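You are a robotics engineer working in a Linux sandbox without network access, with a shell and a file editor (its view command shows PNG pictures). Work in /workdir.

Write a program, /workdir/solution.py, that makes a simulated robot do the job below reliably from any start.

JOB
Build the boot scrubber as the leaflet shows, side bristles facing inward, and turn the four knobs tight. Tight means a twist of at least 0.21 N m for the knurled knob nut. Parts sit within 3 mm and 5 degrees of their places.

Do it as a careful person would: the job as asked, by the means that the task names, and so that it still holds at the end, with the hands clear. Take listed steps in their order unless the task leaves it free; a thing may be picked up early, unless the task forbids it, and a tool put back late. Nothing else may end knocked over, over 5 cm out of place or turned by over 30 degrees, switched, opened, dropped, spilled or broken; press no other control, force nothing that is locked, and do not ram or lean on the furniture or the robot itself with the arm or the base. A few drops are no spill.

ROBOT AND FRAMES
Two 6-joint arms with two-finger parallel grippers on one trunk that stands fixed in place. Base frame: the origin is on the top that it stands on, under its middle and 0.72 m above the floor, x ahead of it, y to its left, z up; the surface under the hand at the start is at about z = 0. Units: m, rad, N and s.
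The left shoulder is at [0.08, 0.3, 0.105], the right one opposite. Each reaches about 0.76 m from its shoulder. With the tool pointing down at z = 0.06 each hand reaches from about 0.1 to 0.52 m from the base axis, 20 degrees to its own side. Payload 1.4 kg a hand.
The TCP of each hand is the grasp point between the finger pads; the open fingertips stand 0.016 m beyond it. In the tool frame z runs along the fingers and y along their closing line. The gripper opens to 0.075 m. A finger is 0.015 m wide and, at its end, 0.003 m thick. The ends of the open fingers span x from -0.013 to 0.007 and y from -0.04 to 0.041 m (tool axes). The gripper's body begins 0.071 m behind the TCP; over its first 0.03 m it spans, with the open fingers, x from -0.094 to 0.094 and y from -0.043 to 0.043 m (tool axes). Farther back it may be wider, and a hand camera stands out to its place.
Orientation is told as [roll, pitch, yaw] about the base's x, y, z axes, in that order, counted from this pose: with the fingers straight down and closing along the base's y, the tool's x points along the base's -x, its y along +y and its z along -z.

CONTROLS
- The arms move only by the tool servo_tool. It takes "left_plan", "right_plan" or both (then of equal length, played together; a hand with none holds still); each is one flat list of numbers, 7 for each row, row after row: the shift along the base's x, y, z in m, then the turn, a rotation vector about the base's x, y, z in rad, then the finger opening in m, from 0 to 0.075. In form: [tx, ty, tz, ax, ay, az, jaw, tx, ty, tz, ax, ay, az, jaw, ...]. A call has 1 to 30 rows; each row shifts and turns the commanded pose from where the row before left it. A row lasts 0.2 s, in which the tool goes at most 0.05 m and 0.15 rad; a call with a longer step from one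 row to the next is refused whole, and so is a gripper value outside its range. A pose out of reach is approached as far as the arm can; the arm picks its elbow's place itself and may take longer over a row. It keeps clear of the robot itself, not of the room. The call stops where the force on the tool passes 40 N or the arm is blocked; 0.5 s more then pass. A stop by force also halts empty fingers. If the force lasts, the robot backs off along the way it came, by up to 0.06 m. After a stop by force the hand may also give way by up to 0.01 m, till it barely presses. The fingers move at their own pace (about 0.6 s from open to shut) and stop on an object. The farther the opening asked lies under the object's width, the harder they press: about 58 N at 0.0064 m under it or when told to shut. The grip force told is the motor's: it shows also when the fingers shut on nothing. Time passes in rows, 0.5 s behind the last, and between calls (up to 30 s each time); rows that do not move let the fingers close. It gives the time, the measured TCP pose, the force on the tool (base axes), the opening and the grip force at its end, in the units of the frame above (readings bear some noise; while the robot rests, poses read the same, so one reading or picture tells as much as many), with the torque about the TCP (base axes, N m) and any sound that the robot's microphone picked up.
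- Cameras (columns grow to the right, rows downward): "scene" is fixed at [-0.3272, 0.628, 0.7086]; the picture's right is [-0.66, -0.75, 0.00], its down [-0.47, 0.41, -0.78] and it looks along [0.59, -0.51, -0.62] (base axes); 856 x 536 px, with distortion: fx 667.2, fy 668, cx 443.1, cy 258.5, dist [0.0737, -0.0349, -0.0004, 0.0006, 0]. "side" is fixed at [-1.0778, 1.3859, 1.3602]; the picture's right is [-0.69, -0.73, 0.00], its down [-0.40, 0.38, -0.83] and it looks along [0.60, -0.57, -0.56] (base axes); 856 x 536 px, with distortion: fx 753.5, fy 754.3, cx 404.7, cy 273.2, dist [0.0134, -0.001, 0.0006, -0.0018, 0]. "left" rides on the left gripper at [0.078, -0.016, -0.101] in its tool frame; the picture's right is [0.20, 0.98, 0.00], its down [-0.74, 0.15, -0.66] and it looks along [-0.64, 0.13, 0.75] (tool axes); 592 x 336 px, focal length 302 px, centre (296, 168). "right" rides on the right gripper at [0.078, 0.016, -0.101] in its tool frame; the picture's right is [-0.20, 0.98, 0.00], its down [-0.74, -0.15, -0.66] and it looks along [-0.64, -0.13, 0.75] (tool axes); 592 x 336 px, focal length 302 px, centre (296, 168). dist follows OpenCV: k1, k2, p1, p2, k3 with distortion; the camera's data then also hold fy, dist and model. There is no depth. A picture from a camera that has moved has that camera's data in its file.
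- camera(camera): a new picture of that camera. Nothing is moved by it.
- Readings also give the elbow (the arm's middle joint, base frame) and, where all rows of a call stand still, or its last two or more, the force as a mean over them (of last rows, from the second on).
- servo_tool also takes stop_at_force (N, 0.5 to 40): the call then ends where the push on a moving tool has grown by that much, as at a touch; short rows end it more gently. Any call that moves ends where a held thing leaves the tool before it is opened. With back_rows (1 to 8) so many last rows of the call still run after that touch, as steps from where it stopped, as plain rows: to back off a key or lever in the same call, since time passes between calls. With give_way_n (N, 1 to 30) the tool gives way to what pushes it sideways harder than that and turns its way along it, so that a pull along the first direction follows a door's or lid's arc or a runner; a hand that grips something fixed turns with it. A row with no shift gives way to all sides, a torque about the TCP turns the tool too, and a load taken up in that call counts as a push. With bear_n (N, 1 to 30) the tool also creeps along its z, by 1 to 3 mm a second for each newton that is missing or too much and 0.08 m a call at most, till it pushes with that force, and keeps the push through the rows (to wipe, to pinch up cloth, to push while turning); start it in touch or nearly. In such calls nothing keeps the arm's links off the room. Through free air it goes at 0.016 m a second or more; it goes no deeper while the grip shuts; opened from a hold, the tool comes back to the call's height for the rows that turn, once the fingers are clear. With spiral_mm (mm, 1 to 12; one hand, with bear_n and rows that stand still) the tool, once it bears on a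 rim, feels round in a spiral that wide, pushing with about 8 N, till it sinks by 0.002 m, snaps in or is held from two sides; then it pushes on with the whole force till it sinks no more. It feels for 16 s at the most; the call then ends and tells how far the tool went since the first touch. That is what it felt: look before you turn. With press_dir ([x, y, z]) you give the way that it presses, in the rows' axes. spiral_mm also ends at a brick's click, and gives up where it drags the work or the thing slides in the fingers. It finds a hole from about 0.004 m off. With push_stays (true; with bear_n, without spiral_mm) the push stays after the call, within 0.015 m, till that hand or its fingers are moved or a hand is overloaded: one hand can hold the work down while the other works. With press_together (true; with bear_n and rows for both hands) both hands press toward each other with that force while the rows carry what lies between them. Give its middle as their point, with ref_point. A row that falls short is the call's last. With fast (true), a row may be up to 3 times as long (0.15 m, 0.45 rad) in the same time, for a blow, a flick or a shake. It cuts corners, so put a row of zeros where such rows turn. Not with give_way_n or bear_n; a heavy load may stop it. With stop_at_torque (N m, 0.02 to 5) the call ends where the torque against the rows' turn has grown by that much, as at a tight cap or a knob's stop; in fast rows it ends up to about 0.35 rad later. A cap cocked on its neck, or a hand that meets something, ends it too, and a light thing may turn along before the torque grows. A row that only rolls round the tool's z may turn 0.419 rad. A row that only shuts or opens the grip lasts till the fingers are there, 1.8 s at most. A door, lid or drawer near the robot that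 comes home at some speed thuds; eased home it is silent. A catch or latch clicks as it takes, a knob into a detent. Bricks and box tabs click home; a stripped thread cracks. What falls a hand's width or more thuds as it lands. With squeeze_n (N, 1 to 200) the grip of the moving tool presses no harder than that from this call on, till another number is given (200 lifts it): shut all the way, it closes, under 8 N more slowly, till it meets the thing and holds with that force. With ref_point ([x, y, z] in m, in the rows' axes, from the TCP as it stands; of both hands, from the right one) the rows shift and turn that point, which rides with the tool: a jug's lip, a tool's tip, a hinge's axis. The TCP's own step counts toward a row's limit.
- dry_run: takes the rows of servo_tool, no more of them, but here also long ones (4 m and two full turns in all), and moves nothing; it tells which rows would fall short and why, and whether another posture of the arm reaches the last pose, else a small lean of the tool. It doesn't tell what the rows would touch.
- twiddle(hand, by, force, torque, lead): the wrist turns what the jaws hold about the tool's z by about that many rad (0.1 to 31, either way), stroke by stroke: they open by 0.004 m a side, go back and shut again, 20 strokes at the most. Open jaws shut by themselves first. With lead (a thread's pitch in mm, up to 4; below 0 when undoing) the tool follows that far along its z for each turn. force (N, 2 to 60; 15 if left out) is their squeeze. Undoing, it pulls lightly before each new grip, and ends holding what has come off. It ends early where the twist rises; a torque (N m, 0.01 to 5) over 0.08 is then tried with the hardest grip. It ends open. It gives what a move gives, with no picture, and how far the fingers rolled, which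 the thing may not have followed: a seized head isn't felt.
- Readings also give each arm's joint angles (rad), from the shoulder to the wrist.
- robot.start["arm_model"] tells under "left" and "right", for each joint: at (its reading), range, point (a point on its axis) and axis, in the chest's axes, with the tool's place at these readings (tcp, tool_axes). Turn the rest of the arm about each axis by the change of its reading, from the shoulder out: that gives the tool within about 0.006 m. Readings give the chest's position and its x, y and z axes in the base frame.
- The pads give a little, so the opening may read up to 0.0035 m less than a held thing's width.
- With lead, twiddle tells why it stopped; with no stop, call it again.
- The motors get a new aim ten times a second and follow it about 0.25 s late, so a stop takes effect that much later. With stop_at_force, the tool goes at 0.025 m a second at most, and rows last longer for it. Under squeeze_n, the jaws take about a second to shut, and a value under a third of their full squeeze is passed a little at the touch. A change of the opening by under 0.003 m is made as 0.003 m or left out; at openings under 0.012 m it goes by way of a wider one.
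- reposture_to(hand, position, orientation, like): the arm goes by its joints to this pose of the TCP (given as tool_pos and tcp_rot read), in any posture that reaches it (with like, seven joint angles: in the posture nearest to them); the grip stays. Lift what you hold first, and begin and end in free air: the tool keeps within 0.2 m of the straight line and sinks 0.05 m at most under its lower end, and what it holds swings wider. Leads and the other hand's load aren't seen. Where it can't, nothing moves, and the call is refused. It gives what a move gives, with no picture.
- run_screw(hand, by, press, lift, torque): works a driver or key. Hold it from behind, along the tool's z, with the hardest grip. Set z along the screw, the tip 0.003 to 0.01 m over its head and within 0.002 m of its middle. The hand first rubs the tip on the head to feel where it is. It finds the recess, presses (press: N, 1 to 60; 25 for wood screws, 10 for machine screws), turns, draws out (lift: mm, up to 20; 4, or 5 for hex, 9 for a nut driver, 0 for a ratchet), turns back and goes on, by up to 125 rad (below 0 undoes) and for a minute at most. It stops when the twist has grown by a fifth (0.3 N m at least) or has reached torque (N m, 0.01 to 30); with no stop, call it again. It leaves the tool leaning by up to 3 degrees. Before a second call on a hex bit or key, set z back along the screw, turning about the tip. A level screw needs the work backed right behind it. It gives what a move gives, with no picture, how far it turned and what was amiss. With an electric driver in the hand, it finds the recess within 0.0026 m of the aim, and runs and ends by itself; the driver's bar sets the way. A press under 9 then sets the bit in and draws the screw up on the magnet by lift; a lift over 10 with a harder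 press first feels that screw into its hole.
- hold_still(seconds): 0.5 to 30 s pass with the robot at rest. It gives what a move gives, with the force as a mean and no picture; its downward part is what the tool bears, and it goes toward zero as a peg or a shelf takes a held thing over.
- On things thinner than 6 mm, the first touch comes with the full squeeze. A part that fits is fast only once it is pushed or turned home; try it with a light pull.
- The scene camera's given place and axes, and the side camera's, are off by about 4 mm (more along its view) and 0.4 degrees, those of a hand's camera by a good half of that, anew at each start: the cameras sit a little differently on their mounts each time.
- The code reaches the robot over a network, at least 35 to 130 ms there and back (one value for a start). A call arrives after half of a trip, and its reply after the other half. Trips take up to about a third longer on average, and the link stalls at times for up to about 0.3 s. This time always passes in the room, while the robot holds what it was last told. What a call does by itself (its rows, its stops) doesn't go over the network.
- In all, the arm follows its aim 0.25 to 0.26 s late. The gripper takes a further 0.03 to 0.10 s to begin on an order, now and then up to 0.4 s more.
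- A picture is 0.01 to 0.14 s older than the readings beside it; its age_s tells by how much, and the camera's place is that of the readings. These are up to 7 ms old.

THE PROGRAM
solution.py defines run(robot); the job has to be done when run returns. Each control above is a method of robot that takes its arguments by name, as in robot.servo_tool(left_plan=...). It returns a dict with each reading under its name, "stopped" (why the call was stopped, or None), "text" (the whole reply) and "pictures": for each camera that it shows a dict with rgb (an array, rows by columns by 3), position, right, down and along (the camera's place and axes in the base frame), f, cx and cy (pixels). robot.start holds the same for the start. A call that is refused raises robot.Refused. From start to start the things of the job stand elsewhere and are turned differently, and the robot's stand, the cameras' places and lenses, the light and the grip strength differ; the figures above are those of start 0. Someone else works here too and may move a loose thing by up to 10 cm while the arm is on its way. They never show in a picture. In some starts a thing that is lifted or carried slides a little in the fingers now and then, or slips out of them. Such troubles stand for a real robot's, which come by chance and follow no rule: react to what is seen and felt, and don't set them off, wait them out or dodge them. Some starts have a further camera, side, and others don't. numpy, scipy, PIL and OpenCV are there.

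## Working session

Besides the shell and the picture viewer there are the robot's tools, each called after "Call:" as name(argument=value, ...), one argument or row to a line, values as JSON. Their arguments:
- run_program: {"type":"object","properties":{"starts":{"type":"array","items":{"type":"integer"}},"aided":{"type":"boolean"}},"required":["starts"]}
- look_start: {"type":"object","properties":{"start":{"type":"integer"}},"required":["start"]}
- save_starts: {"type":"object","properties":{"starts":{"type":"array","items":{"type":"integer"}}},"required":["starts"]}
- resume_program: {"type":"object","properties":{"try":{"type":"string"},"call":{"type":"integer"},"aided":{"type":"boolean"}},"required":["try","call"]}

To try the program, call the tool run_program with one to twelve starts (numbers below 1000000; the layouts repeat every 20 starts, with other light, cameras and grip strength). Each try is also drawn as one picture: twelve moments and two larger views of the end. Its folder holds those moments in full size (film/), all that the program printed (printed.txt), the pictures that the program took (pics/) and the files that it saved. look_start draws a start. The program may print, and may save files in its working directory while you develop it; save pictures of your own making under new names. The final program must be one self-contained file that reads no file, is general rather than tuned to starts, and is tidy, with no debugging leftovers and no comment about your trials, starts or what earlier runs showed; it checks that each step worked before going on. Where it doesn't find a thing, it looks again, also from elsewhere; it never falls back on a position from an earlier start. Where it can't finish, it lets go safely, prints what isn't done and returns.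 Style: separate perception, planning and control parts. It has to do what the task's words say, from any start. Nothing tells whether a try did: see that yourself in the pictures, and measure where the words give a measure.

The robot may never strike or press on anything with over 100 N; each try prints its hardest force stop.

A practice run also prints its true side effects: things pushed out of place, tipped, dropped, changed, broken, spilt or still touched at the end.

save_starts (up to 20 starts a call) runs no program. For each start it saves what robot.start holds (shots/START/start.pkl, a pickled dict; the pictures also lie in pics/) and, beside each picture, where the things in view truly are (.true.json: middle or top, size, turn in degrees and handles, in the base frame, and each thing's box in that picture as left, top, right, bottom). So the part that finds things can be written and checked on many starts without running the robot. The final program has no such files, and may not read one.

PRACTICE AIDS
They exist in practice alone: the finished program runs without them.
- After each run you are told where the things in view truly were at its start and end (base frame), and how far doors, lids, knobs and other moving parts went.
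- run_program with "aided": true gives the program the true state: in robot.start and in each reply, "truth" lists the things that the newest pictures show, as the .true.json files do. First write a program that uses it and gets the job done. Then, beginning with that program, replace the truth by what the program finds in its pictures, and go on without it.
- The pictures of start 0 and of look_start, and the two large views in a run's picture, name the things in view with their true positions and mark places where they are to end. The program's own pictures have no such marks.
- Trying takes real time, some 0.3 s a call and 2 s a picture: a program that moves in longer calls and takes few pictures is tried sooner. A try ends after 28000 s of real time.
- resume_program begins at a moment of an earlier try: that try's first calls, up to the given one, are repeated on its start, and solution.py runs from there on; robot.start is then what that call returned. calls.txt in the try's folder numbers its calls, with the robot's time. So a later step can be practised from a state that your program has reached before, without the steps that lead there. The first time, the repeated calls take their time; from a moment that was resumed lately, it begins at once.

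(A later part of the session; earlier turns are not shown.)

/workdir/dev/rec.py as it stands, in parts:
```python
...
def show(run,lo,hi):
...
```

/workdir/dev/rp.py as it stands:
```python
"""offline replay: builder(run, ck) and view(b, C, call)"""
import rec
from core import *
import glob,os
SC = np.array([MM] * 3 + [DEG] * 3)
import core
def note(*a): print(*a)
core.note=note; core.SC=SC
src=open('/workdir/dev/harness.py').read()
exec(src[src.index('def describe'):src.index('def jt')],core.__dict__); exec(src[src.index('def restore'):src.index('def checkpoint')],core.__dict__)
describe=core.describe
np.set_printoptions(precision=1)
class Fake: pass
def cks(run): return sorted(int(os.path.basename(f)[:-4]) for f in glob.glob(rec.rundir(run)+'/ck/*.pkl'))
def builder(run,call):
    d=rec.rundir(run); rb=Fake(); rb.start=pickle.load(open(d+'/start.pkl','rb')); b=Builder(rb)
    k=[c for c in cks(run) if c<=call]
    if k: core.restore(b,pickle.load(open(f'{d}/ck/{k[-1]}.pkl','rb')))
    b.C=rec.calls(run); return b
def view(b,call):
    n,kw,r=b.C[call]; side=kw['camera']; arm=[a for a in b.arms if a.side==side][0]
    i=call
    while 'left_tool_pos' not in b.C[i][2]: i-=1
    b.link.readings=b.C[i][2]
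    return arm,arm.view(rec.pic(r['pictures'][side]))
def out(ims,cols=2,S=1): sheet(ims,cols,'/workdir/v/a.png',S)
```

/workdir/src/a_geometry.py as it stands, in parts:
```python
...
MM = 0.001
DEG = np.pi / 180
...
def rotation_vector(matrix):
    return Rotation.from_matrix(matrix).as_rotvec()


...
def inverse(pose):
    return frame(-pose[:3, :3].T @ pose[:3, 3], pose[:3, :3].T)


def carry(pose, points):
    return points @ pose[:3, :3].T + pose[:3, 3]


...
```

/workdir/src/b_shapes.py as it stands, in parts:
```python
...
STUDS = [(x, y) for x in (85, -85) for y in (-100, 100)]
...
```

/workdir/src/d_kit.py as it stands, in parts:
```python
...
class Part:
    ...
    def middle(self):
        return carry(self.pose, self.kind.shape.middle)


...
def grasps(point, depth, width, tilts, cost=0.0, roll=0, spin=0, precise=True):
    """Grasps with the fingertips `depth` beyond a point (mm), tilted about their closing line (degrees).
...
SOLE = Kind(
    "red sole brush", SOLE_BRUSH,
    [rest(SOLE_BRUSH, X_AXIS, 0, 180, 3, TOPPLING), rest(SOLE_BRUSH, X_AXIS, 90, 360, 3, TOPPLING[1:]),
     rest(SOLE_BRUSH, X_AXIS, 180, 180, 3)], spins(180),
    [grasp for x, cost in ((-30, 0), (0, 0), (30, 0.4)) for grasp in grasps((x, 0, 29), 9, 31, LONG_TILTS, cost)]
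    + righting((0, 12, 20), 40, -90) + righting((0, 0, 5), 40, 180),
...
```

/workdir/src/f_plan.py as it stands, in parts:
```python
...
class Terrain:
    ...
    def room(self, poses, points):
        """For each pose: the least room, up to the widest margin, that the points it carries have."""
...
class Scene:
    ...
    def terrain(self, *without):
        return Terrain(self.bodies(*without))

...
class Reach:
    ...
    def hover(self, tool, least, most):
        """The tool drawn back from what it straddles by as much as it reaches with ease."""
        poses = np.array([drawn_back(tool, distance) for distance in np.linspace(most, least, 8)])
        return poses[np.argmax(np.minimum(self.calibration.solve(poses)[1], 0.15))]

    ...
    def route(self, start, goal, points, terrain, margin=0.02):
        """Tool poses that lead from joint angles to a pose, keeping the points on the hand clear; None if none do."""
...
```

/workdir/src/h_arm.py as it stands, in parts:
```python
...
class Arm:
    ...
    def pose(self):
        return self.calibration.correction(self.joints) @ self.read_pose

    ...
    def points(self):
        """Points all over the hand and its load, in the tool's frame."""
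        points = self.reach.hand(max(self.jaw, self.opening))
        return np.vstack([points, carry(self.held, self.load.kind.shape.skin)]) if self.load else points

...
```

```bash
cd /workdir; cat src/b_shapes.py src/c_fit.py
```

```text
# =============================================================================
# Colours and shapes of the kit, the hand and the room (mm)
# =============================================================================

def tint(hue, leeway, saturation):
    """A function that tells for each pixel of an HSV image how well it has this colour."""
    def likeness(image):
        miss = np.abs((image[..., 0] - hue + 180) % 360 - 180)
        return np.clip(2 - miss / leeway, 0, 1) * np.clip(3 * image[..., 1] / saturation - 2, 0, 1)
    return likeness


def grey(image):
    return np.clip(2 - image[..., 1] / 0.17, 0, 1)


def black(image):
    brightness = image[..., 2]
    return grey(image) * np.clip(3.2 - 3.2 * brightness / np.median(brightness[brightness > 1]), 0, 1)


GREEN, RED, BLUE, YELLOW = tint(135, 30, 0.35), tint(0, 13, 0.35), tint(219, 20, 0.35), tint(55, 10, 0.42)

STUDS = [(x, y) for x in (85, -85) for y in (-100, 100)]
STUD_TOP = 128.4
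PLATE_TOP = 12
RIB_TOP = 18
PITCH = 1 * MM

BASE = Shape(
    block(-129.6, 129.6, -124.4, 124.4, 0, 10.8, spacing=5),
    *[Solid(rectangle(-101, 101, y - 4.7, y + 4.7, PLATE_TOP), rectangle(-101, 101, y - 2.1, y + 2.1, RIB_TOP), "relief", 5)
      for y in (-75, -25, 25, 75)],
    *[Solid(rectangle(*sorted((s * 105.3, s * 112.4)), -81, 81, PLATE_TOP),
            rectangle(*sorted((s * 107.9, s * 112.9)), -81, 81, 19.5), "relief", 5) for s in (-1, 1)],
    *[drum(3.8, PLATE_TOP, STUD_TOP, x, y, corners=16) for x, y in STUDS], colour=GREEN)
SOLE_BRUSH = Shape(block(-104.8, 104.8, -19.7, 19.7, 0, 14.8), block(-70, 70, -16, 16, 14.8, 40, look="blurred"),
                   colour=RED, vivid=True)
SCRAPER_BAR = Shape(block(-114, 114, -11.9, 11.9, 0, 3.4), block(-71.6, 71.6, -1.5, 1.5, 3.4, 28),
                    drum(5, 0, 3.4, -100, look="opening"), drum(5, 0, 3.4, 100, look="opening"), colour=grey)
SLEEVE = Shape(drum(10.1, 0, 24.1, corners=24), drum(4.5, 0, 24.1, look="bore"), colour=grey)
BLUE_BRUSH, YELLOW_BRUSH = (
    Shape(block(-103, 103, -12, 12, 0, 32), block(-65, 65, 12, 40, 4, 28, look="blurred"),
          drum(4.9, 0, 32, -85, look="bore"), drum(4.9, 0, 32, 85, look="bore"), colour=colour, vivid=True)
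    for colour in (BLUE, YELLOW))
KNOB = Shape(Solid(*[circle(15.8, z, corners=48, lobes=6, wave=1.4) for z in (13.7, 25.5)], "dark", filled=False),
             drum(15.5, 13.7, 25.5, look="blurred"), drum(9, 0, 13.7, look="dark"), colour=black)

OPEN = 0.075
FINGERTIP = 0.016
TOOL_DOWN = np.diag([-1.0, 1.0, -1.0])
FINGERS = [Shape(Solid(rectangle(-72, 7, *sorted((0, s * 25)), -70), rectangle(-7, 7, *sorted((0, s * 3)), 16)),
                 Solid(rectangle(-94, 7, *sorted((0, s * 25)), -72), rectangle(-70, 6, *sorted((0, s * 22)), -52)))
           for s in (-1, 1)]
PALM = Shape(block(-94, 9, -42, 42, -98, -69), drum(30, -200, -98, x=-44), block(-14, 80, -22, 22, -130, -112))
CAMERA = Shape(block(-17, 17, -17, 17, -32, 1))
WRIST = Shape(drum(88, -200, -131, x=-44, spacing=10))

LEAFLET = Shape(Solid(rectangle(156, 330, -195, 210, 0), rectangle(245, 330, -195, 210, 310), spacing=10))
MAST = Shape(drum(52, 0, 45, spacing=10), drum(45, 45, 105, spacing=10),
             Solid(circle(28, 100), circle(28, 600, x=-180), spacing=10))
ARM_FOOT = Shape(drum(45, 0, 350, spacing=10), block(-38, 38, -102, 102, 0, 4, spacing=10))
BENCH = np.array([[-0.14, -0.545], [0.68, 0.655]])
WALLS = Shape(block(675, 750, -750, 750, 0, 900, spacing=200), block(-300, 750, -750, -545, 0, 900, spacing=200))
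BOARD_TOP = 9 * MM


def fingers(tool, opening):
    return [(shape, tool @ shift(y=s * opening / 2)) for s, shape in zip((-1, 1), FINGERS)]


def overlaps(shape, pose, bodies):
    """Whether a good part of a shape lies inside any of the (shape, pose) pairs."""
    points = carry(pose, shape.skin[::5])
    return any((other.distance(carry(inverse(place), points)) < 2 * MM).mean() > 0.15 for other, place in bodies)


# =============================================================================
# Perception: fitting shapes to the edges in pictures
# =============================================================================

def camera_pose(picture):
    axes = np.transpose([picture["right"], picture["down"], picture["along"]])
    return frame(picture["position"], Rotation.from_matrix(axes).as_matrix())


def sample(image, pixels):
    """The image's values at an array (rows, columns, 2) of places."""
    places = np.ascontiguousarray(pixels, np.float32)
    return cv2.remap(image, places, None, cv2.INTER_LINEAR, borderMode=cv2.BORDER_REPLICATE)


def edge_field(image, blur):
    """Edges as complex numbers that turn twice as fast as they do, so that texture cancels out."""
    image = np.log(cv2.GaussianBlur(image, (0, 0), 0.7) + 15)
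    slopes = (cv2.Sobel(image, -1, 1, 0) + 1j * cv2.Sobel(image, -1, 0, 1)) / 8
    edges = (slopes ** 2).mean(2)
    edges /= np.abs(edges) + 0.035 ** 2
    return cv2.GaussianBlur(edges.real, (0, 0), blur) + 1j * cv2.GaussianBlur(edges.imag, (0, 0), blur)


class View:
    """A picture with the pose of its camera and the (shape, pose) pairs that rode along with it."""

    def __init__(self, picture, pose, riders=()):
        self.image = picture["rgb"].astype(np.float32)
        self.focal, self.centre = picture["f"], np.array([picture["cx"], picture["cy"]]) - 0.5
        self.size = np.array(self.image.shape[1::-1])
        self.pose, self.riders = pose, list(riders)
        if "dist" in picture:
            lens, ideal = (np.c_[[self.focal, 0, 0], [0, fy, 0], [*self.centre, 1]] for fy in (picture["fy"], self.focal))
            self.image = cv2.undistort(self.image, lens, np.array(picture["dist"]), None, ideal)

    @property
    def eye(self):
        return self.pose[:3, 3]

    def project(self, points):
        local = (points - self.eye) @ self.pose[:3, :3]
        return self.centre + self.focal * local[..., :2] / np.maximum(local[..., 2:], 1e-3)

    def frames(self, pixels, border=4):
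        return ((pixels > border) & (pixels < self.size - 1 - border)).all(-1)

    def shows(self, points, bodies=()):
        """Which points are in the picture and hidden by neither the bodies nor the riders."""
        shown = self.frames(self.project(points))
        rays = points[shown] - self.eye
        low, high = (self.eye + pick(rays, 0, initial=0) for pick in (np.min, np.max))
        for shape, pose in [*self.riders, *bodies]:
            corners = carry(pose, shape.box)
            if shown.any() and (corners.min(0) < high).all() and (corners.max(0) > low).all():
                back = inverse(pose)
                shown[shown] = ~shape.hides(carry(back, self.eye), carry(back, points[shown]))
        return shown

    @cached_property
    def clear(self):
        """For each pixel, 1 if it looks past the riders and 0 if not."""
        columns, rows = np.meshgrid(*[np.arange(3, size, 6) for size in self.size])
        rays = np.c_[(np.c_[columns.ravel(), rows.ravel()] - self.centre) / self.focal, np.ones(rows.size)]
        shown = self.shows(carry(self.pose, rays)).reshape(rows.shape).astype(np.float32)
        return cv2.resize(cv2.erode(shown, None), tuple(self.size))


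@dataclass
class Outline:
    """The edge points of a shape that one view should show."""
    points: np.ndarray      # in the shape's frame
    pixels: np.ndarray
    normals: np.ndarray     # across the edge, in the picture, away from the solid
    shaded: np.ndarray      # where it is known to get brighter along the normal
    weights: np.ndarray     # the share of an independent measurement that each is worth
    colour: callable        # that shows behind the other edges, if one is known


def outline(view, shape, pose, bodies=()):
    sight = unit(carry(inverse(pose), view.eye) - shape.points)
    face, flank = (shape.faces * sight).sum(1), (shape.flanks * sight).sum(1)
    crease = ((shape.faces * shape.flanks).sum(1) < 0.8) & (face > 0.05) & (flank > 0.05)
    rim = (face > 0) != (flank > 0)
    relief, bore, dark = shape.looks == "relief", shape.looks == "bore", shape.looks == "dark"
    wanted = np.where(relief, (flank > 0.15) & (np.abs(shape.faces[:, 2]) > 0.9), rim | (crease & ~dark))
    wanted = np.where(bore | (shape.looks == "opening"), face > 0.2, wanted)
    index = np.flatnonzero(wanted)
    index = index[view.shows(carry(pose, shape.points[index]), [(shape, pose), *bodies])]
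    points = shape.points[index]

    def moved(offsets):
        return view.project(carry(pose, points + offsets))

    pixels = moved(0)
    along = (moved(shape.steps[index] / 10) - pixels) * 10
    normals = unit(along[:, ::-1] * [-1, 1])
    inward = np.where((relief | bore)[index, None], shape.inward[index], -shape.faces[index] - shape.flanks[index])
    normals[((moved(inward * 0.1 * MM) - pixels) * normals).sum(1) > 0] *= -1
    weights = np.minimum(np.linalg.norm(along, axis=1) / 4, 1)
    return Outline(points, pixels, normals, (relief | bore | dark)[index], weights, shape.vivid and shape.colour)


def find_edges(view, line, width):
    """For each point of an outline: how far across it the picture's edge lies, and how clear that is."""
    span = np.ceil(2.5 * width + 2)
    offsets = np.arange(-span, span + 0.25, 0.5)
    across = line.pixels[:, None] + offsets[:, None] * line.normals[:, None]
    along = (line.normals[:, ::-1] * [-1, 1])[:, None]
    profiles = np.mean([sample(view.image, across + step * along) for step in (-1.3, 0, 1.3)], 0)
    slopes = 2 * gaussian_filter1d(profiles, 1.2, axis=1, order=1, mode="nearest")
    shaded = line.shaded[:, None]
    strength = np.where(shaded, np.maximum(slopes.mean(2), 0), np.sqrt((slopes ** 2).mean(2)))
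    strength /= profiles.mean((1, 2))[:, None] + 20
    inner = strength[:, 1:-1]
    peaks = (inner >= strength[:, :-2]) & (inner > strength[:, 2:])
    if line.colour:
        behind = line.colour(cv2.cvtColor(profiles, cv2.COLOR_RGB2HSV))[:, np.maximum(np.arange(1, len(offsets) - 1) - 4, 0)]
        peaks &= shaded | (behind > 0.3)
    merit = peaks * np.minimum(inner, 0.08 + 0.2 * inner) * np.exp(-0.5 * (offsets[1:-1] / (1.5 * width)) ** 2)
    rows, best = np.arange(len(merit)), merit.argmax(1) + 1
    before, peak, after = (strength[rows, best + step] for step in (-1, 0, 1))
    clarity = np.clip((peak - 0.015) / 0.04, 0, 1) * (merit.max(1) > 0)
    refined = offsets[best] + 0.25 * (before - after) / np.minimum(before - 2 * peak + after, -1e-9)
    return np.where(clarity > 0, refined, 0), clarity


@dataclass
class Fit:
    pose: np.ndarray
    information: np.ndarray     # what the pictures tell about a twist in the shape's frame
    support: float              # the share of the expected edges that are there
    amount: float               # how many edge points that is
    merit: float = 0.0          # of a find in a search


def fit_shape(shape, pose, prior, views, bodies=(), widths=(3, 2, 1.3, 1), expected=None):
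    """Moves a shape from `pose` till its edges lie on those of the views.

    `prior` is the covariance of the pose about `expected` (by default the given pose).
    """
    anchor, stiffness = inverse(pose if expected is None else expected), np.linalg.inv(prior)
    result = Fit(pose, np.zeros((6, 6)), 0.0, 0.0)
    for width in widths:
        matches, wanted = [], 0.0
        for view in views:
            line = outline(view, shape, pose, bodies)
            if len(line.points):
                offsets, clarity = find_edges(view, line, width)
                matches.append((view, line, (line.pixels * line.normals).sum(1) + offsets, clarity * line.weights))
                wanted += line.weights.sum()
        if not matches:
            break
        for _ in range(3):
            information, pull, found = np.zeros((6, 6)), np.zeros(6), 0.0
            for view, line, goals, weights in matches:
                relative = inverse(view.pose) @ pose
                local = carry(relative, line.points)
                depth = np.maximum(local[:, 2:], 1e-3)
                reach = (local[:, :2] / depth * line.normals).sum(1, keepdims=True)
                misses = goals - line.normals @ view.centre - view.focal * reach[:, 0]
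                slopes = (view.focal / depth * np.c_[line.normals, -reach]) @ relative[:3, :3]
                jacobian = np.c_[slopes, np.cross(line.points, slopes)]
                trust = weights / (1 + (misses / (0.5 * width)) ** 2) / width ** 2
                information += jacobian.T @ (jacobian * trust[:, None])
                pull += jacobian.T @ (trust * misses)
                found += (weights * np.exp(-0.5 * (misses / 0.8) ** 2)).sum()
            step = np.linalg.solve(information + stiffness, pull - stiffness @ to_twist(anchor @ pose))
            pose = pose @ from_twist(step)
        result = Fit(pose, information, found / wanted, found)
    return result
```

```bash
cd /workdir/dev; python rec.py 017_start5 86 88 92 94 102 104 114 124 217; python -c "
import rec
rec.show('017_start5',217,230)" | cut -c1-420; cat /workdir/src/d_find.py | sed -n 1,200p
```

```text
[86, 88, 92, 94, 102, 104, 114, 124, 217]
217 camera {'camera': 'left'}
218 l 4 [ 0.2  0.  16.6] [-0. -0. -0.] 0.0  -> [302.6 101.6  61. ] [ -3.8 -15.3   3.1] [-1.0, 2.0, -2.2] [-0.06, 0.09, 0.02] 0.0294 304.5 
219 l 1 [0. 0. 0.] [0. 0. 0.] 0.0  -> [302.7 101.6  61. ] [ -3.8 -15.3   3.1] [-1.6, 1.5, -1.4] [-0.08, 0.07, 0.02] 0.0294 305.2 
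220 l 3 [ 2.1 -0.2 17.9] [-0.2 -0.5  0.2] 0.0  -> [306.3 103.9  74.8] [ -3.  -15.8   3.1] [-0.8, 0.6, -2.0] [-0.05, 0.03, -0.04] 0.0294 307.0 
221 l 9 [-53.9 126.8  28.1] [ 1.2  2.  -1.6] 0.0  -> [290.4 166.1 142.6] [-22.5 -21.7   9.5] [-1.9, -12.0, 4.6] [-0.57, -0.47, 0.68] 0.0294 309.5 
222 l 7 [-29.6  43.7 -77. ] [12.7  7.1 -1.6] 0.0  -> [295.5 175.8  79.3] [-19.6 -21.8   9.1] [2.5, -12.7, 18.6] [-1.21, 0.91, 0.65] 0.0307 311.4 
223 l 16 [-33.1  36.9 -26.1] [10.8  7.  -1.9] 0.0  -> [301.6 178.7  69.7] [-18.9 -22.8  11.3] [4.9, -15.8, 17.9] [-1.22, 1.02, 0.97] 0.0317 313.4 
224 l 1 [0. 0. 0.] [0. 0. 0.] 0.0  -> [301.7 178.7  69.6] [-18.9 -22.8  11.4] [5.2, -14.5, 18.5] [-1.21, 0.98, 0.97] 0.0317 314.1 
225 l 11 [  1.1   0.3 129.9] [ 0.  -0.   0.1] 0.0  -> [214.7 281.6 149.7] [13.  -4.7 -2.9] [-1.5, 0.5, -2.7] [-0.1, 0.0, 0.02] 0.0301 317.6 
226 l 9 [-53.8  49.4 -92.5] [14.2 11.6 -4.6] 0.0  -> [170.2 338.4 124.8] [28.5  7.  -6.6] [0.6, -0.5, -0.2] [-0.02, 0.1, -0.01] 0.0301 319.0 
227 l 1 [0. 0. 0.] [0. 0. 0.] 0.0  -> [170.2 338.3 124.8] [28.4  7.  -6.7] [0.2, 0.5, -0.1] [-0.01, 0.04, -0.01] 0.0301 319.8 
228 l 3 [ 0.2 -0.1 18. ] [-0.1  0.  -0.1] 0.0  -> [168.6 338.6 136.4] [28.5  7.3 -6.6] [-0.4, -0.6, -2.1] [-0.01, 0.04, -0.02] 0.0301 321.5 
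229 l 1 [0. 0. 0.] [0. 0. 0.] 0.0  -> [168.6 338.5 136.4] [28.5  7.3 -6.6] [0.0, -0.1, -1.2] [0.07, 0.08, -0.04] 0.0301 322.3 
230 l 2 [ 0.  -0.1  6. ] [ 0.  0. -0.] 0.0  -> [169.8 339.7 137.8] [28.4  7.3 -6.9] [-0.3, -0.7, -1.1] [-0.02, 0.05, -0.01] 0.0301 323.8 
# =============================================================================
# Perception: searching pictures for things
# =============================================================================

LIKELY, SURE = 0.13, 0.3        # merits of a find


def snap(view, shape, pose, reach, count):
    """Poses up to `reach` pixels off the given one in the picture that match its edges best."""
    line = outline(view, shape, pose)
    if len(line.points) < 10:
        return []
    edges = edge_field(view.image, 1.5) * view.clear
    steps = np.arange(-reach, reach + 1, 3)
    shifts = np.stack(np.meshgrid(steps, steps), -1).reshape(-1, 1, 2)
    rolls, scores = [rotation(UP * angle) for angle in np.arange(-8, 9, 2) * DEG], []
    for roll in rolls:
        pixels = (line.pixels - view.centre) @ roll[:2, :2].T + view.centre + shifts
        wanted = line.weights * (line.normals @ roll[:2, :2].T @ [1, 1j]) ** 2
        scores.append(sample(edges.real, pixels) @ wanted.real + sample(edges.imag, pixels) @ wanted.imag)
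    best, poses = np.max(scores, 0), []
    for _ in range(count):
        index = best.argmax()
        right, down = shifts[index, 0] / view.focal * 0.9
        motion = rotation([-down, right, 0]) @ rolls[np.argmax(scores, 0)[index]]
        poses.append(view.pose @ frame(axes=motion) @ inverse(view.pose) @ pose)
        best[np.abs(shifts - shifts[index]).max((1, 2)) < 13] = -np.inf
    return poses


class Chart:
    """Views laid over each other as if seen from above, to look for a shape at every place and heading."""

    CELL = 2 * MM
    STOREY = 4 * MM

    def __init__(self, views, area):
        self.views = views
        self.size = [fft.next_fast_len(int(extent / self.CELL)) for extent in area[1] - area[0]]
        self.grid = area[0] + self.CELL * np.stack(np.meshgrid(*map(np.arange, self.size), indexing="ij"), -1)
        self.layers, self.spectra = {}, {}

    def layer(self, storey):
        """The edges and the colours (HSV) at one height."""
        if storey not in self.layers:
            points = np.dstack([self.grid, np.full(self.size, storey * self.STOREY)])
            edges, colours, total = 0, 0, 1e-3
            for view in self.views:
                pixels, rays = view.project(points), view.eye - points
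                distance = np.linalg.norm(rays, axis=-1)
                weight = (sample(view.clear, pixels) * (rays[..., 2] / distance ** 2) ** 2).astype(np.float32)
                image = sample(view.image, pixels)
                edges = edges + weight * edge_field(image, 0.8)
                colours, total = colours + weight[..., None] * image, total + weight
            self.layers[storey] = edges / total, cv2.cvtColor(colours / total[..., None], cv2.COLOR_RGB2HSV)
        return self.layers[storey]

    def spectrum(self, storey, colour):
        if (storey, colour) not in self.spectra:
            edges, colours = self.layer(storey)
            self.spectra[storey, colour] = fft.fft2(colour(colours) if colour else edges)
        return self.spectra[storey, colour]

    def match(self, points, values, colour=None):
        """For a stencil of values at points: how well it fits the edges, or a colour, when shifted to each place."""
        storeys = np.round(points[:, 2] / self.STOREY).astype(int)
        cells = np.round(points[:, :2] / self.CELL).astype(int) % self.size
        total = 0
        for storey in np.unique(storeys):
            stencil = np.zeros(self.size, np.complex64)
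            np.add.at(stencil, tuple(cells[storeys == storey].T), values[storeys == storey])
            total = total + self.spectrum(storey, colour) * fft.fft2(stencil).conj()
        return fft.ifft2(total).real / np.abs(values).sum()

    def scores(self, shape, rest, headings):
        """At each place the best score of the shape, lying as at `rest` but turned, and the heading that has it."""
        sky = carry(inverse(rest), 10 * UP)
        sharp = (shape.faces * shape.flanks).sum(1) < 0.8
        upward = np.maximum(shape.faces @ rest[2, :3], shape.flanks @ rest[2, :3]) > 0.1
        outer = (shape.faces @ rest[2, :3] > 0) != (shape.flanks @ rest[2, :3] > 0)
        seen = ((sharp & upward) | outer) & ~shape.hides(sky, shape.points)
        rim, along = carry(rest, shape.points[seen]), shape.steps[seen] @ rest[:3, :3].T
        across = along[:, 0] - 1j * along[:, 1]
        across = across ** 2 / (np.abs(across) + 1e-9)
        top = carry(rest, shape.skin[~shape.hides(sky, shape.skin)])
        top[:, 2] = np.median(top[:, 2])
        best, which = np.full(self.size, -np.inf), np.zeros(self.size)
        for angle in headings:
            spin = turn(UP, angle)
            score = self.match(carry(spin, rim), across * np.exp(-2j * angle))
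            score *= self.match(carry(spin, top), np.ones(len(top)), shape.colour)
            which[score > best] = angle
            best = np.maximum(best, score)
        return best, which

    def peaks(self, shape, rest, headings, count):
        """The best places, as (score, pose)."""
        if shape.colour(self.layer(5)[1]).sum() < 20:
            return []
        best, which = self.scores(shape, rest, headings)
        cells = np.argwhere(best >= cv2.dilate(best, np.ones((9, 9), np.uint8)))
        cells = sorted(map(tuple, cells), key=lambda cell: -best[cell])[:count]
        return [(best[cell], level(*self.grid[cell], 0, which[cell]) @ rest) for cell in cells]


def settled(kind, pose):
    """A fitted pose of a loose part, put level if it nearly lies as it would on a level top."""
    middle = carry(pose, kind.shape.middle)
    if kind.phases and abs(pose[2, 2]) < 0.9:
        pose = pose @ turn(UP, np.arctan2(-pose[2, 1], -pose[2, 0]))
    ups = np.array([(pose @ symmetry)[:3, :3] @ way.pose[2, :3] for symmetry in kind.symmetries for way in kind.rests])
    levelled = turn_about(middle, np.cross(ups[ups[:, 2].argmax()], UP)) @ pose
    change = np.linalg.norm(carry(levelled, kind.shape.corners) - carry(pose, kind.shape.corners), axis=1).max()
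    return levelled if change < 3 * MM else pose


def spot(kind, chart, bodies, count, floors):
    """Fits of parts of a kind that stand clear of the bodies and of each other, the most convincing first."""
    fits, found = [], []
    for way in kind.rests:
        if not kind.phases and sum(fit.merit > SURE for fit in found) >= count:
            break
        candidates = [peak for floor in floors
                      for peak in chart.peaks(kind.shape, shift(z=floor) @ way.pose, way.headings, 4 * count + 8)]
        tried = []
        for score, pose in sorted(candidates, key=lambda pair: -pair[0]):
            if score < 0.8 * LIKELY or len(tried) >= 2 * count + 4:
                break
            if not overlaps(kind.shape, pose, bodies) and sum(overlaps(kind.shape, pose, [body]) for body in tried) < 2:
                tried.append((kind.shape, pose))
                fit = fit_shape(kind.shape, pose, spread(4, 6), chart.views, bodies, widths=(4, 3, 2, 1.5, 1.3))
                sunk = -carry(fit.pose, kind.shape.corners)[:, 2].min() > 6 * MM
                fit.merit = 0 if sunk else score * fit.support
                fits.append(fit)
        found = []
        for fit in sorted(fits, key=lambda fit: -fit.merit):
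            if not overlaps(kind.shape, fit.pose, [*bodies, *[(kind.shape, other.pose) for other in found]]):
                found.append(fit)
    return [fit for fit in found if fit.merit > LIKELY]


def locate(kind, pose, prior, views, bodies, tries=8):
    """The best fit of a part near a pose. It is tried from further starts till it is convincing."""
    starts = np.random.default_rng(0).multivariate_normal(np.zeros(6), 2 * prior, tries) * (np.arange(tries) > 0)[:, None]
    best = Fit(pose, np.zeros((6, 6)), 0.0, 0.0)
    for start in starts:
        for phase in kind.phases or [0]:
            spin = turn(UP, phase)
            doubt = adjoint(spin).T @ prior @ adjoint(spin) + spread(0, (0, 0, 20 * (len(kind.phases) > 1)))
            fit = fit_shape(kind.shape, pose @ from_twist(start) @ spin, doubt, views, bodies, (6, 4, 3, 2, 1.3, 1), pose @ spin)
            best = max(best, fit, key=lambda fit: fit.support * fit.amount)
        if best.support > 0.7:
            break
    if kind.phases:
        best.pose = frame(best.pose[:3, 3], rotation(np.cross(pose[:3, 2], best.pose[:3, 2])) @ pose[:3, :3])
    return best
```

View /workdir/v/a.png

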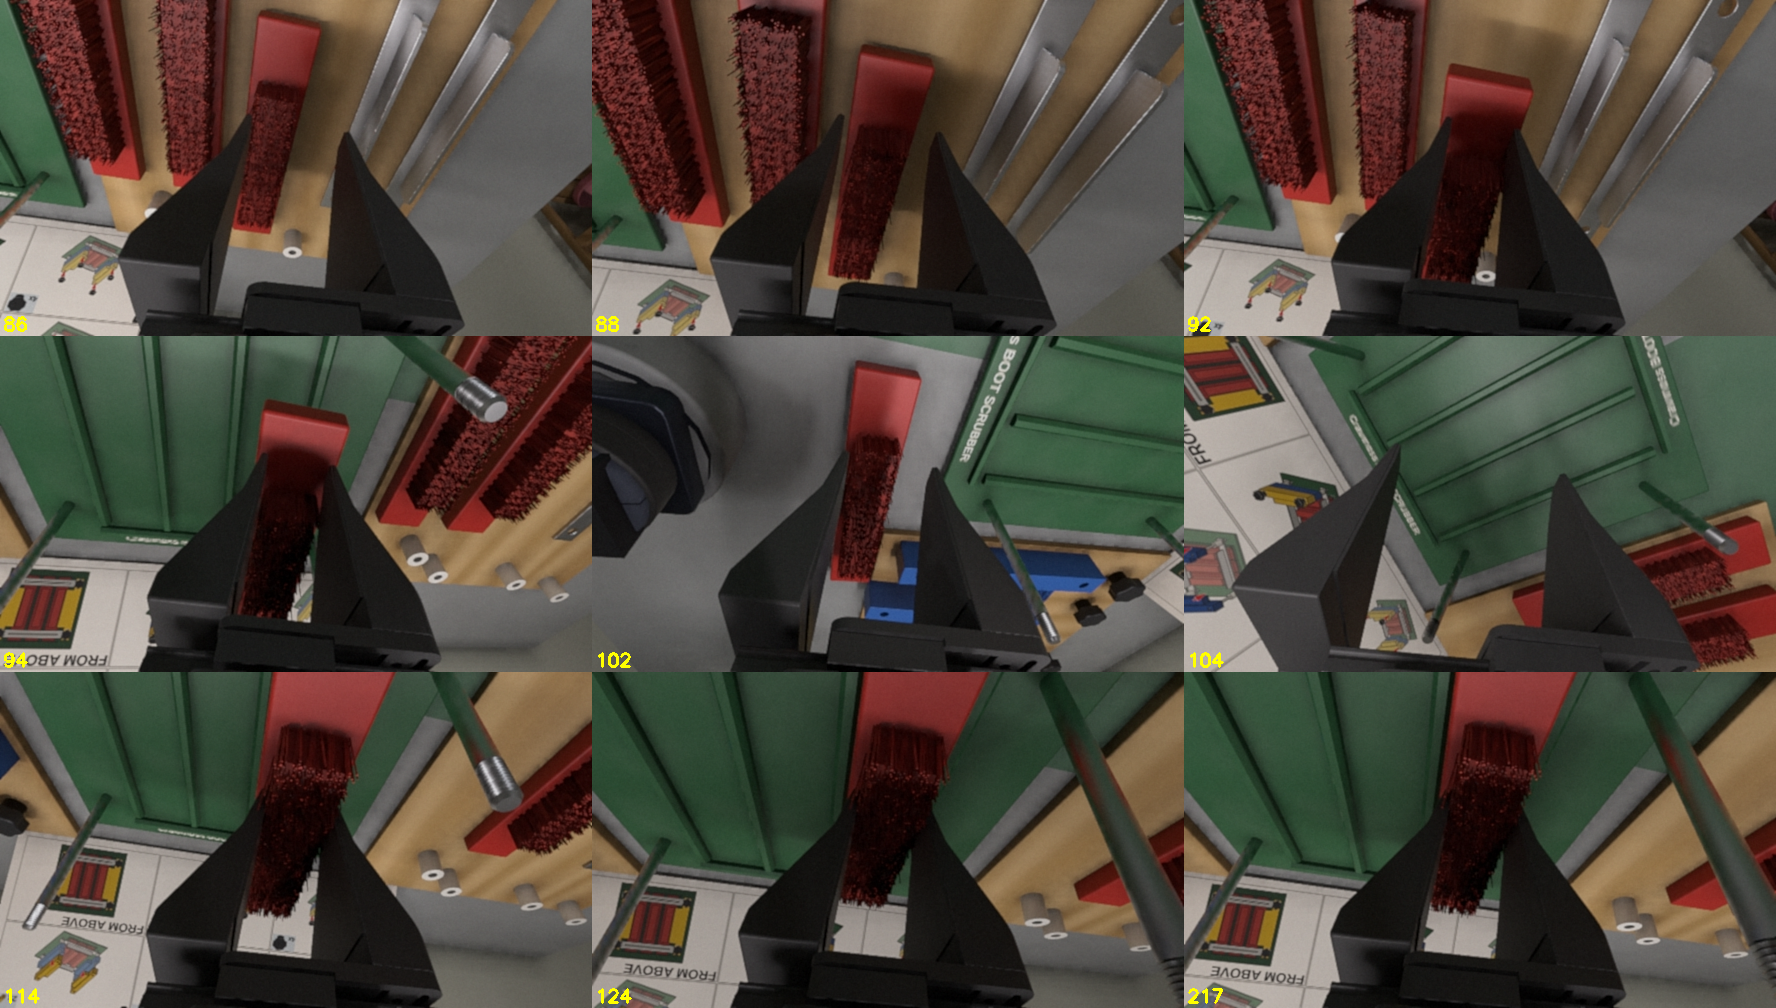

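```bash
cd /workdir/dev; cat > t16.py <<'E'
from rp import *
b=builder('017_start5',218)
C=b.C
for i in (220,221):
    n,kw,r=C[i]; pl=np.array(kw['left_plan']).reshape(-1,7); p0=np.array(C[i-1][2]['left_tool_pos'])
    print(i,(p0+np.cumsum(pl[:,:3],0))/MM, r['text'][:300])
E
python t16.py; cat ../src/e_kin.py | sed -n 1,170p; python -c "
import cv2,glob
print(sorted(glob.glob('/workdir/runs/017_start5/film/*')))"
```

```text
220 [[303.2 101.6  65.5]
 [304.3 101.5  74.4]
 [304.8 101.4  78.9]] clock: 307.0
left_tool_pos: [0.3063, 0.1039, 0.0748]
left_tcp_rot: [-0.052, -0.276, 0.054]
left_wrist_force: [-0.8, 0.6, -2.0]
left_wrist_torque: [-0.05, 0.03, -0.04]
left_opening: 0.0294
left_finger_force: 52.3
left_joint angles: [0.658, 0.084, 0.0, 1.927, 0.887, 1.71, 0.688]
left_elbow: [0.093, 0.
221 [[308.3 103.1  89.5]
 [307.  101.3 119. ]
 [300.3 101.2 155.6]
 [295.3 120.1 170.7]
 [291.7 156.3 163.3]
 [283.3 191.4 154.5]
 [270.9 223.2 142.8]
 [259.  228.1 115.9]
 [252.4 230.7 102.9]] clock: 309.5
left_tool_pos: [0.2904, 0.1661, 0.1426]
left_tcp_rot: [-0.393, -0.379, 0.166]
left_wrist_force: [-1.9, -12.0, 4.6]
left_wrist_torque: [-0.57, -0.47, 0.68]
left_opening: 0.0294
left_finger_force: 51.9
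left_joint angles: [0.346, -0.353, 0.0, 2.112, 0.869, 1.403, 0.48]
left_elbow: [-0.007,
# =============================================================================
# Kinematics, and their calibration against the scrubber's base
# =============================================================================

JOINTS = [0, 1, 3, 4, 5, 6]


class Chain:
    """An arm as its readings tell it: a turntable, three pitch joints, a side swing and a roll."""

    def __init__(self, model, chest):
        self.rest = np.array(model["at"])[JOINTS]
        self.limits = np.array(model["range"])[JOINTS]
        self.points = np.array(model["point"])[JOINTS] + chest
        self.axes = unit(np.array(model["axis"])[JOINTS])
        self.tool = frame(model["tcp"] + chest, Rotation.from_matrix(np.transpose(model["tool_axes"])).as_matrix())
        self.foot = self.points[0]
        self.flat = np.r_[0, self.rest[1:4], np.pi / 2, 0]
        self.flat_tool, points, self.flat_axes = self.forward(self.flat)
        wrist = points[5] + self.flat_axes[5] * ((points[4] - points[5]) @ self.flat_axes[5])
        self.wrist = carry(inverse(self.flat_tool), wrist)
        self.links = np.diff([p[0] + 1j * p[2] for p in (self.foot, *points[1:4], wrist)])

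    def forward(self, joints):
        """The tool's pose, and a point on each joint's axis with that axis."""
        motion, points, axes = np.eye(4), [], []
        for point, axis, angle in zip(self.points, self.axes, joints - self.rest):
            points.append(carry(motion, point))
            axes.append(motion[:3, :3] @ axis)
            motion = motion @ turn_about(point, axis * angle)
        return motion @ self.tool, np.array(points), np.array(axes)

    def solve(self, poses):
        """Joint angles for tool poses (..., 4, 4), and how far the elbow is from being stretched."""
        side, along = poses[..., :3, 1], poses[..., :3, 2]
        wrist = poses[..., :3, 3] + poses[..., :3, :3] @ self.wrist - self.foot
        bearing = np.arctan2(wrist[..., 1], wrist[..., 0])
        outward = np.stack([np.cos(bearing), np.sin(bearing), 0 * bearing], -1)
        across = np.cross(UP, outward)
        pointing = (along * outward).sum(-1) + 1j * along[..., 2]
        pitch = -np.angle(pointing / (self.flat_tool[0, 2] + 1j * self.flat_tool[2, 2]))
        base, upper, fore, last = self.links
        reach = np.hypot(wrist[..., 0], wrist[..., 1]) + 1j * wrist[..., 2] - base - last * np.exp(-1j * pitch)
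        cosine = (abs(reach) ** 2 + abs(upper) ** 2 - abs(fore) ** 2) / (2 * abs(reach) * abs(upper))
        elbow = abs(upper) * np.exp(1j * (np.angle(reach) + np.arccos(np.clip(cosine, -1, 1))))
        first, second = -np.angle(elbow / upper), -np.angle((reach - elbow) / fore)
        swing = np.arcsin(np.clip((along * across).sum(-1), -1, 1))
        roll = np.arctan2((np.cross(across, side) * along).sum(-1), (across * side).sum(-1))
        signs = np.sign([self.flat_axes[0, 2], 1, 1, 1, self.flat_axes[4, 0], -self.flat_axes[5, 2]])
        joints = self.flat + signs * np.stack([bearing, first, second - first, pitch - second, swing, roll], -1)
        return joints, (0.98 - np.abs(cosine)) * 5


class Calibration:
    """Tells true poses from read ones, and learns to from views of the scrubber's base.

    The unknowns are the joints' zero errors (6), the sag of the pitch joints (3),
    the seat of the arm's foot (6) and the seat of the camera (6).
    """

    MEAN = np.r_[np.zeros(6), np.array([0.06, 0.11, 0.1]) * DEG, np.zeros(12)]
    DEVIATION = np.sqrt(np.r_[np.square(np.array([1.5, 0.8, 1, 2.5, 2.5, 2.5, 0.04, 0.06, 0.15]) * DEG),
                              np.diag(spread((20, 20, 6), (0.5, 0.9, 0.1))), np.diag(spread((1.5, 1.5, 2.5), 0.25))])
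    WEIGHTS = ((2, 10.0), (3, 8.0), (4, 5.0))      # N, at these joints
    HAND_WEIGHT = 9.0
    USUAL_TORQUES = np.array([6, 5, 0.5])
    PLAY = np.array([0.11, 0.04, 0.04, 0.05, 0.07, 0.08]) * DEG     # of the joints
    JITTER = spread(0.15, 0.03)                                     # of the camera's readings

    def __init__(self, chain):
        self.chain = chain
        self.forget()

    def forget(self):
        self.values, self.covariance = self.MEAN.copy(), np.diag(self.DEVIATION ** 2)
        self.sightings = []     # (joints, camera as read, base in the camera's frame, its covariance)

    @property
    def seat(self):
        return frame(self.chain.foot) @ from_twist(self.values[9:15]) @ frame(-self.chain.foot)

    @property
    def yaw(self):
        """By how much the whole arm is turned against its readings."""
        return self.values[14] + self.values[0] * self.chain.axes[0, 2]

    def torques(self, joints):
        """The torques of gravity on the pitch joints."""
        tool, points, axes = self.chain.forward(joints)
        weights = [(points[j], j, weight) for j, weight in self.WEIGHTS]
        weights.append((tool[:3, 3] - 0.11 * tool[:3, 2], 5, self.HAND_WEIGHT))
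        moments = [sum(weight * (place - points[j]) for place, at, weight in weights if at > j) for j in (1, 2, 3)]
        return (np.cross(moments, -UP) * axes[1:4]).sum(1)

    def errors(self, torques):
        return self.values[:6] + np.r_[0, self.values[6:9] * torques, 0, 0]

    def correction(self, joints):
        """The motion that takes the read pose of anything on the hand to its true pose."""
        true = self.chain.forward(joints + self.errors(self.torques(joints)))[0]
        return self.seat @ true @ inverse(self.chain.forward(joints)[0])

    def solve(self, poses):
        """Rough joint readings that put the tool at true poses, and their room to the limits."""
        joints, stretch = self.chain.solve(inverse(self.seat) @ poses)
        joints = joints - self.errors(self.USUAL_TORQUES)
        limits = self.chain.limits
        return joints, np.minimum(np.minimum(joints - limits[:, 0], limits[:, 1] - joints).min(-1), stretch)

    def tool(self, joints):
        """The tool's rough true pose at these readings: the inverse of `solve`."""
        return self.seat @ self.chain.forward(joints + self.errors(self.USUAL_TORQUES))[0]

    def reading(self, pose):
        """What the tool's pose reads when it truly is at `pose`."""
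        joints = self.chain.solve(inverse(self.seat) @ pose)[0]
        return self.chain.forward(joints - self.errors(self.torques(joints - self.values[:6])))[0]

    def camera(self, joints, read):
        return self.correction(joints) @ read @ from_twist(self.values[15:])

    def sensitivity(self, joints, camera, target):
        """How a thing at `target` seems to move, in its own frame, with the unknowns and by chance."""
        torques = self.torques(joints)
        _, points, axes = self.chain.forward(joints + self.errors(torques))
        screws = adjoint(self.seat) @ np.c_[np.cross(points, axes), axes].T
        slopes = adjoint(inverse(target)) @ np.c_[screws, screws[:, 1:4] * torques,
                                                  adjoint(frame(self.chain.foot)), adjoint(camera)]
        play, lever = slopes[:, :6] * self.PLAY, slopes[:, 15:]
        return slopes, play @ play.T + lever @ self.JITTER @ lever.T

    def doubt(self, joints, camera, target):
        """Covariance of where a thing at `target` seems to be from this camera, in the thing's frame."""
        slopes, chance = self.sensitivity(joints, camera, target)
        return slopes @ self.covariance @ slopes.T + chance

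    def record(self, joints, camera, fit):
        """Keeps a fit of the base to a view that was thought to be taken from `camera`."""
        read = inverse(self.correction(joints)) @ camera @ inverse(from_twist(self.values[15:]))
        self.sightings.append((joints, read, inverse(camera) @ fit.pose, np.linalg.inv(fit.information + np.eye(6))))

    def lesson(self, joints, camera, base):
        """How much a view of the base from this camera would tell about the unknowns."""
        slopes, chance = self.sensitivity(joints, camera, base)
        noise = chance + spread(0.3, 0.08)
        return np.linalg.slogdet(slopes @ self.covariance @ slopes.T + noise)[1] - np.linalg.slogdet(noise)[1]

    def learn(self, base):
        """Fits the unknowns to the sightings of the base, which stands at `base`."""
        for _ in range(3):
            information = np.diag(self.DEVIATION ** -2.0)
            pull = information @ (self.MEAN - self.values)
            for joints, read, seen, covariance in self.sightings:
                camera = self.camera(joints, read)
                miss = to_twist(inverse(base) @ camera @ seen)
                slopes, chance = self.sensitivity(joints, camera, base)
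                weight = np.linalg.inv(covariance + chance)
                if len(self.sightings) >= 6:
                    weight /= max(1.0, miss @ weight @ miss / 15)
                information += slopes.T @ weight @ slopes
                pull -= slopes.T @ weight @ miss
            self.covariance = np.linalg.inv(information)
            self.values = self.values + self.covariance @ pull


['/workdir/runs/017_start5/film/00_0s.png', '/workdir/runs/017_start5/film/01_14s.png', '/workdir/runs/017_start5/film/02_35s.png', '/workdir/runs/017_start5/film/03_59s.png', '/workdir/runs/017_start5/film/04_84s.png', '/workdir/runs/017_start5/film/05_108s.png', '/workdir/runs/017_start5/film/06_126s.png', '/workdir/runs/017_start5/film/07_163s.png', '/workdir/runs/017_start5/film/08_202s.png', '/workdir/runs/017_start5/film/09_236s.png', '/workdir/runs/017_start5/film/10_277s.png', '/workdir/runs/017_start5/film/11_324s.png']
```

```bash
cd /workdir/dev; cat > t16.py <<'E'
from rp import *
b=builder('017_start5',218)
C=b.C
arm=b.arms[0]; b.link.readings=C[220][2]
part=[p for p in b.scene.parts if p.kind is SOLE and abs(p.middle[1]-0.234)<0.01][0]
arm.load=part; arm.held=inverse(SOLE.grasps[3].pose); arm.jaw=0
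T=b.scene.terrain(part)
goal=arm.reach.hover(part.pose@SOLE.grasps[3].pose,0.04,0.06)
print(arm.pose[:3,3]/MM, goal[:3,3]/MM, len(part.kind.shape.skin))
path=arm.reach.route(arm.joints,goal,arm.points(),T)
for p in path:
    pts=carry(p@arm.held,part.kind.shape.corners)
    print(p[:3,3]/MM, round(T.room(p[None],arm.points())[0]/MM), (pts[:,2].min()/MM).round(), rotation_vector((p@arm.held)[:3,:3])/DEG)
print(carry(b.scene.base,np.c_[STUDS,np.zeros(4)]*MM)/MM)
E
python t16.py; sed -n 1,218p ../src/a_geometry.py | sed -n 95,218p
```

```text
[302.  114.4  72.7] [242.1 234.  106.9] 876
[301.2 111.   98.2] 20 57.0 [-1.3 -3.9  1.7]
[298.5 109.2 123.7] 20 81.0 [-3.  -4.5  1.5]
[293.9 108.9 149.2] 20 106.0 [-4.7 -5.1  1.3]
[287.3 110.1 174.3] 20 130.0 [-6.4 -5.6  1. ]
[285.8 135.7 170.1] 4 126.0 [-5.3 -5.2  0.9]
[282.2 160.3 165.4] -3 122.0 [-4.2 -4.7  0.7]
[276.7 183.6 160.1] -6 118.0 [-3.2 -4.1  0.5]
[269.4 205.5 154.3] 14 113.0 [-2.3 -3.5  0.4]
[260.6 225.8 147.9] 30 108.0 [-1.5 -2.8  0.2]
[255.  228.3 134.3] 30 96.0 [-1.  -1.9  0.3]
[248.8 231.1 120.6] 30 83.0 [-0.5 -0.9  0.3]
[242.1 234.  106.9] 20 71.0 [ 0.  -0.   0.3]
[[404.5 -38.5   0. ]
 [403.1 161.5   0. ]
 [234.5 -39.7   0. ]
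 [233.1 160.3   0. ]]
def gap(a, b):
    """Distance and angle between two poses."""
    twist = to_twist(inverse(a) @ b)
    return np.linalg.norm(twist[:3]), np.linalg.norm(twist[3:])


def heading(pose):
    return np.arctan2(pose[1, 0], pose[0, 0])


def spread(shifts, turns):
    """Covariance of a twist from its standard deviations in mm and degrees."""
    return np.diag(np.r_[np.broadcast_to(shifts, 3) * MM, np.broadcast_to(turns, 3) * DEG] ** 2)


def spread_about(centre, pose, shifts, turns):
    """The same for a thing at `pose`, with the deviations given about and along the frame `centre`."""
    change = adjoint(inverse(pose) @ centre)
    return change @ spread(shifts, turns) @ change.T


def rectangle(x0, x1, y0, y1, z):
    return np.array([[x0, y0, z], [x1, y0, z], [x1, y1, z], [x0, y1, z]], float)


def circle(radius, z, x=0.0, y=0.0, corners=20, lobes=0, wave=0.0):
    angle = np.arange(corners) * 2 * np.pi / corners
    radius = radius + wave * np.cos(lobes * angle)
    return np.c_[x + radius * np.cos(angle), y + radius * np.sin(angle), np.full(corners, z)]


class Solid:
    """The body between two level outlines (mm, anticlockwise), with points along its edges.

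    `look` tells how the edges show in pictures: "plain" ones in any way, those of a
    "dark" solid or a "bore" darker inside, those of a "relief" only as shaded flanks,
    and "blurred" ones not at all. A "bore" or an "opening" is a hole. Holes, and solids
    that aren't convex, are not `filled`: they have edges but no body.
    """

    def __init__(self, bottom, top, look="plain", spacing=3.0, filled=True):
        bottom, top = bottom * MM, top * MM
        hollow = look in ("bore", "opening")
        self.look, self.filled = look, filled and not hollow
        next_bottom, next_top = np.roll(bottom, -1, 0), np.roll(top, -1, 0)
        flanks = unit(np.cross(next_bottom - top, next_top - bottom))
        normals = np.vstack([flanks, -UP, UP])
        anchors = np.vstack([(bottom + next_top) / 2, bottom[0], top[0]])
        self.planes = np.c_[normals, -(normals * anchors).sum(1)]
        self.corners = np.vstack([bottom, top])
        edges = []
        for i, flank in enumerate(flanks):
            edges += [(bottom[i], next_bottom[i], -UP, flank), (top[i], next_top[i], UP, flank)]
            if not hollow:
                edges.append((bottom[i], top[i], flanks[i - 1], flank))
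        rows = []
        for start, end, face, flank in edges:
            length = np.linalg.norm(end - start)
            count = int(np.ceil(length / (spacing * MM)))
            for share in (np.arange(count) + 0.5) / count:
                point = start + share * (end - start)
                along = (end - start) / count
                inward = unit(np.cross(flank, along))
                inward *= np.sign(inward @ (self.corners.mean(0) - point))
                rows.append((point, along, face, flank, -flank if hollow else inward))
        self.points, self.steps, self.faces, self.flanks, self.inward = np.array(rows).transpose(1, 0, 2)

    def skin(self, spacing):
        """Points all over the surface."""
        def between(a, b):
            return np.linspace(a, b, int(np.linalg.norm(b - a, axis=-1).max() / spacing) + 2)

        rims = np.stack(np.split(self.corners, 2), 1)
        bottom, top = np.concatenate([between(a, b) for a, b in zip(rims, np.roll(rims, -1, 0))]).transpose(1, 0, 2)
        sheets = between(bottom, top), between(bottom, bottom.mean(0)), between(top, top.mean(0))
        points = np.vstack([self.corners, *np.concatenate(sheets)])
        return points[np.unique(np.round(points / spacing), axis=0, return_index=True)[1]]


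def block(x0, x1, y0, y1, z0, z1, **options):
    return Solid(rectangle(x0, x1, y0, y1, z0), rectangle(x0, x1, y0, y1, z1), **options)


def drum(radius, z0, z1, x=0.0, y=0.0, corners=20, **options):
    return Solid(circle(radius, z0, x, y, corners), circle(radius, z1, x, y, corners), **options)


class Shape:
    """A rigid thing made of solids. The colour of a `vivid` one shows right up to its edges."""

    def __init__(self, *solids, colour=None, vivid=False):
        self.solids, self.colour, self.vivid = solids, colour, vivid
        self.bodies = [solid for solid in solids if solid.filled]
        self.planes = np.vstack([solid.planes for solid in self.bodies])
        self.firsts = np.cumsum([0] + [len(solid.planes) for solid in self.bodies[:-1]])
        self.corners = np.vstack([solid.corners for solid in self.bodies])
        self.box = np.array(list(itertools.product(*zip(self.corners.min(0), self.corners.max(0)))))
        self.middle = self.box.mean(0)
        shown = [solid for solid in solids if solid.look != "blurred"]
        for name in ("points", "steps", "faces", "flanks", "inward"):
            setattr(self, name, np.vstack([getattr(solid, name) for solid in shown]))
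        self.looks = np.concatenate([[solid.look] * len(solid.points) for solid in shown])

    @cached_property
    def skin(self):
        return np.vstack([self.corners, *[solid.skin(7 * MM) for solid in self.bodies]])

    def distance(self, points):
        """How far points in the shape's frame are outside it (never overrated)."""
        heights = points @ self.planes[:, :3].T + self.planes[:, 3]
        return np.maximum.reduceat(heights, self.firsts, axis=1).min(1)

    def hides(self, eye, points):
        """Which points the shape hides from the eye; both are in the shape's frame."""
        rays = points - eye
        lengths = np.linalg.norm(rays, axis=1, keepdims=True)
        slopes = (rays / lengths) @ self.planes[:, :3].T
        slopes[np.abs(slopes) < 1e-9] = 1e-9
        hits = -(self.planes[:, :3] @ eye + self.planes[:, 3]) / slopes
        enter = np.maximum.reduceat(np.where(slopes < 0, hits, -1e9), self.firsts, axis=1)
        leave = np.minimum.reduceat(np.where(slopes > 0, hits, 1e9), self.firsts, axis=1)
        return ((leave - enter > 0.3 * MM) & (enter < lengths - 1.5 * MM) & (leave > 0)).any(1)
```

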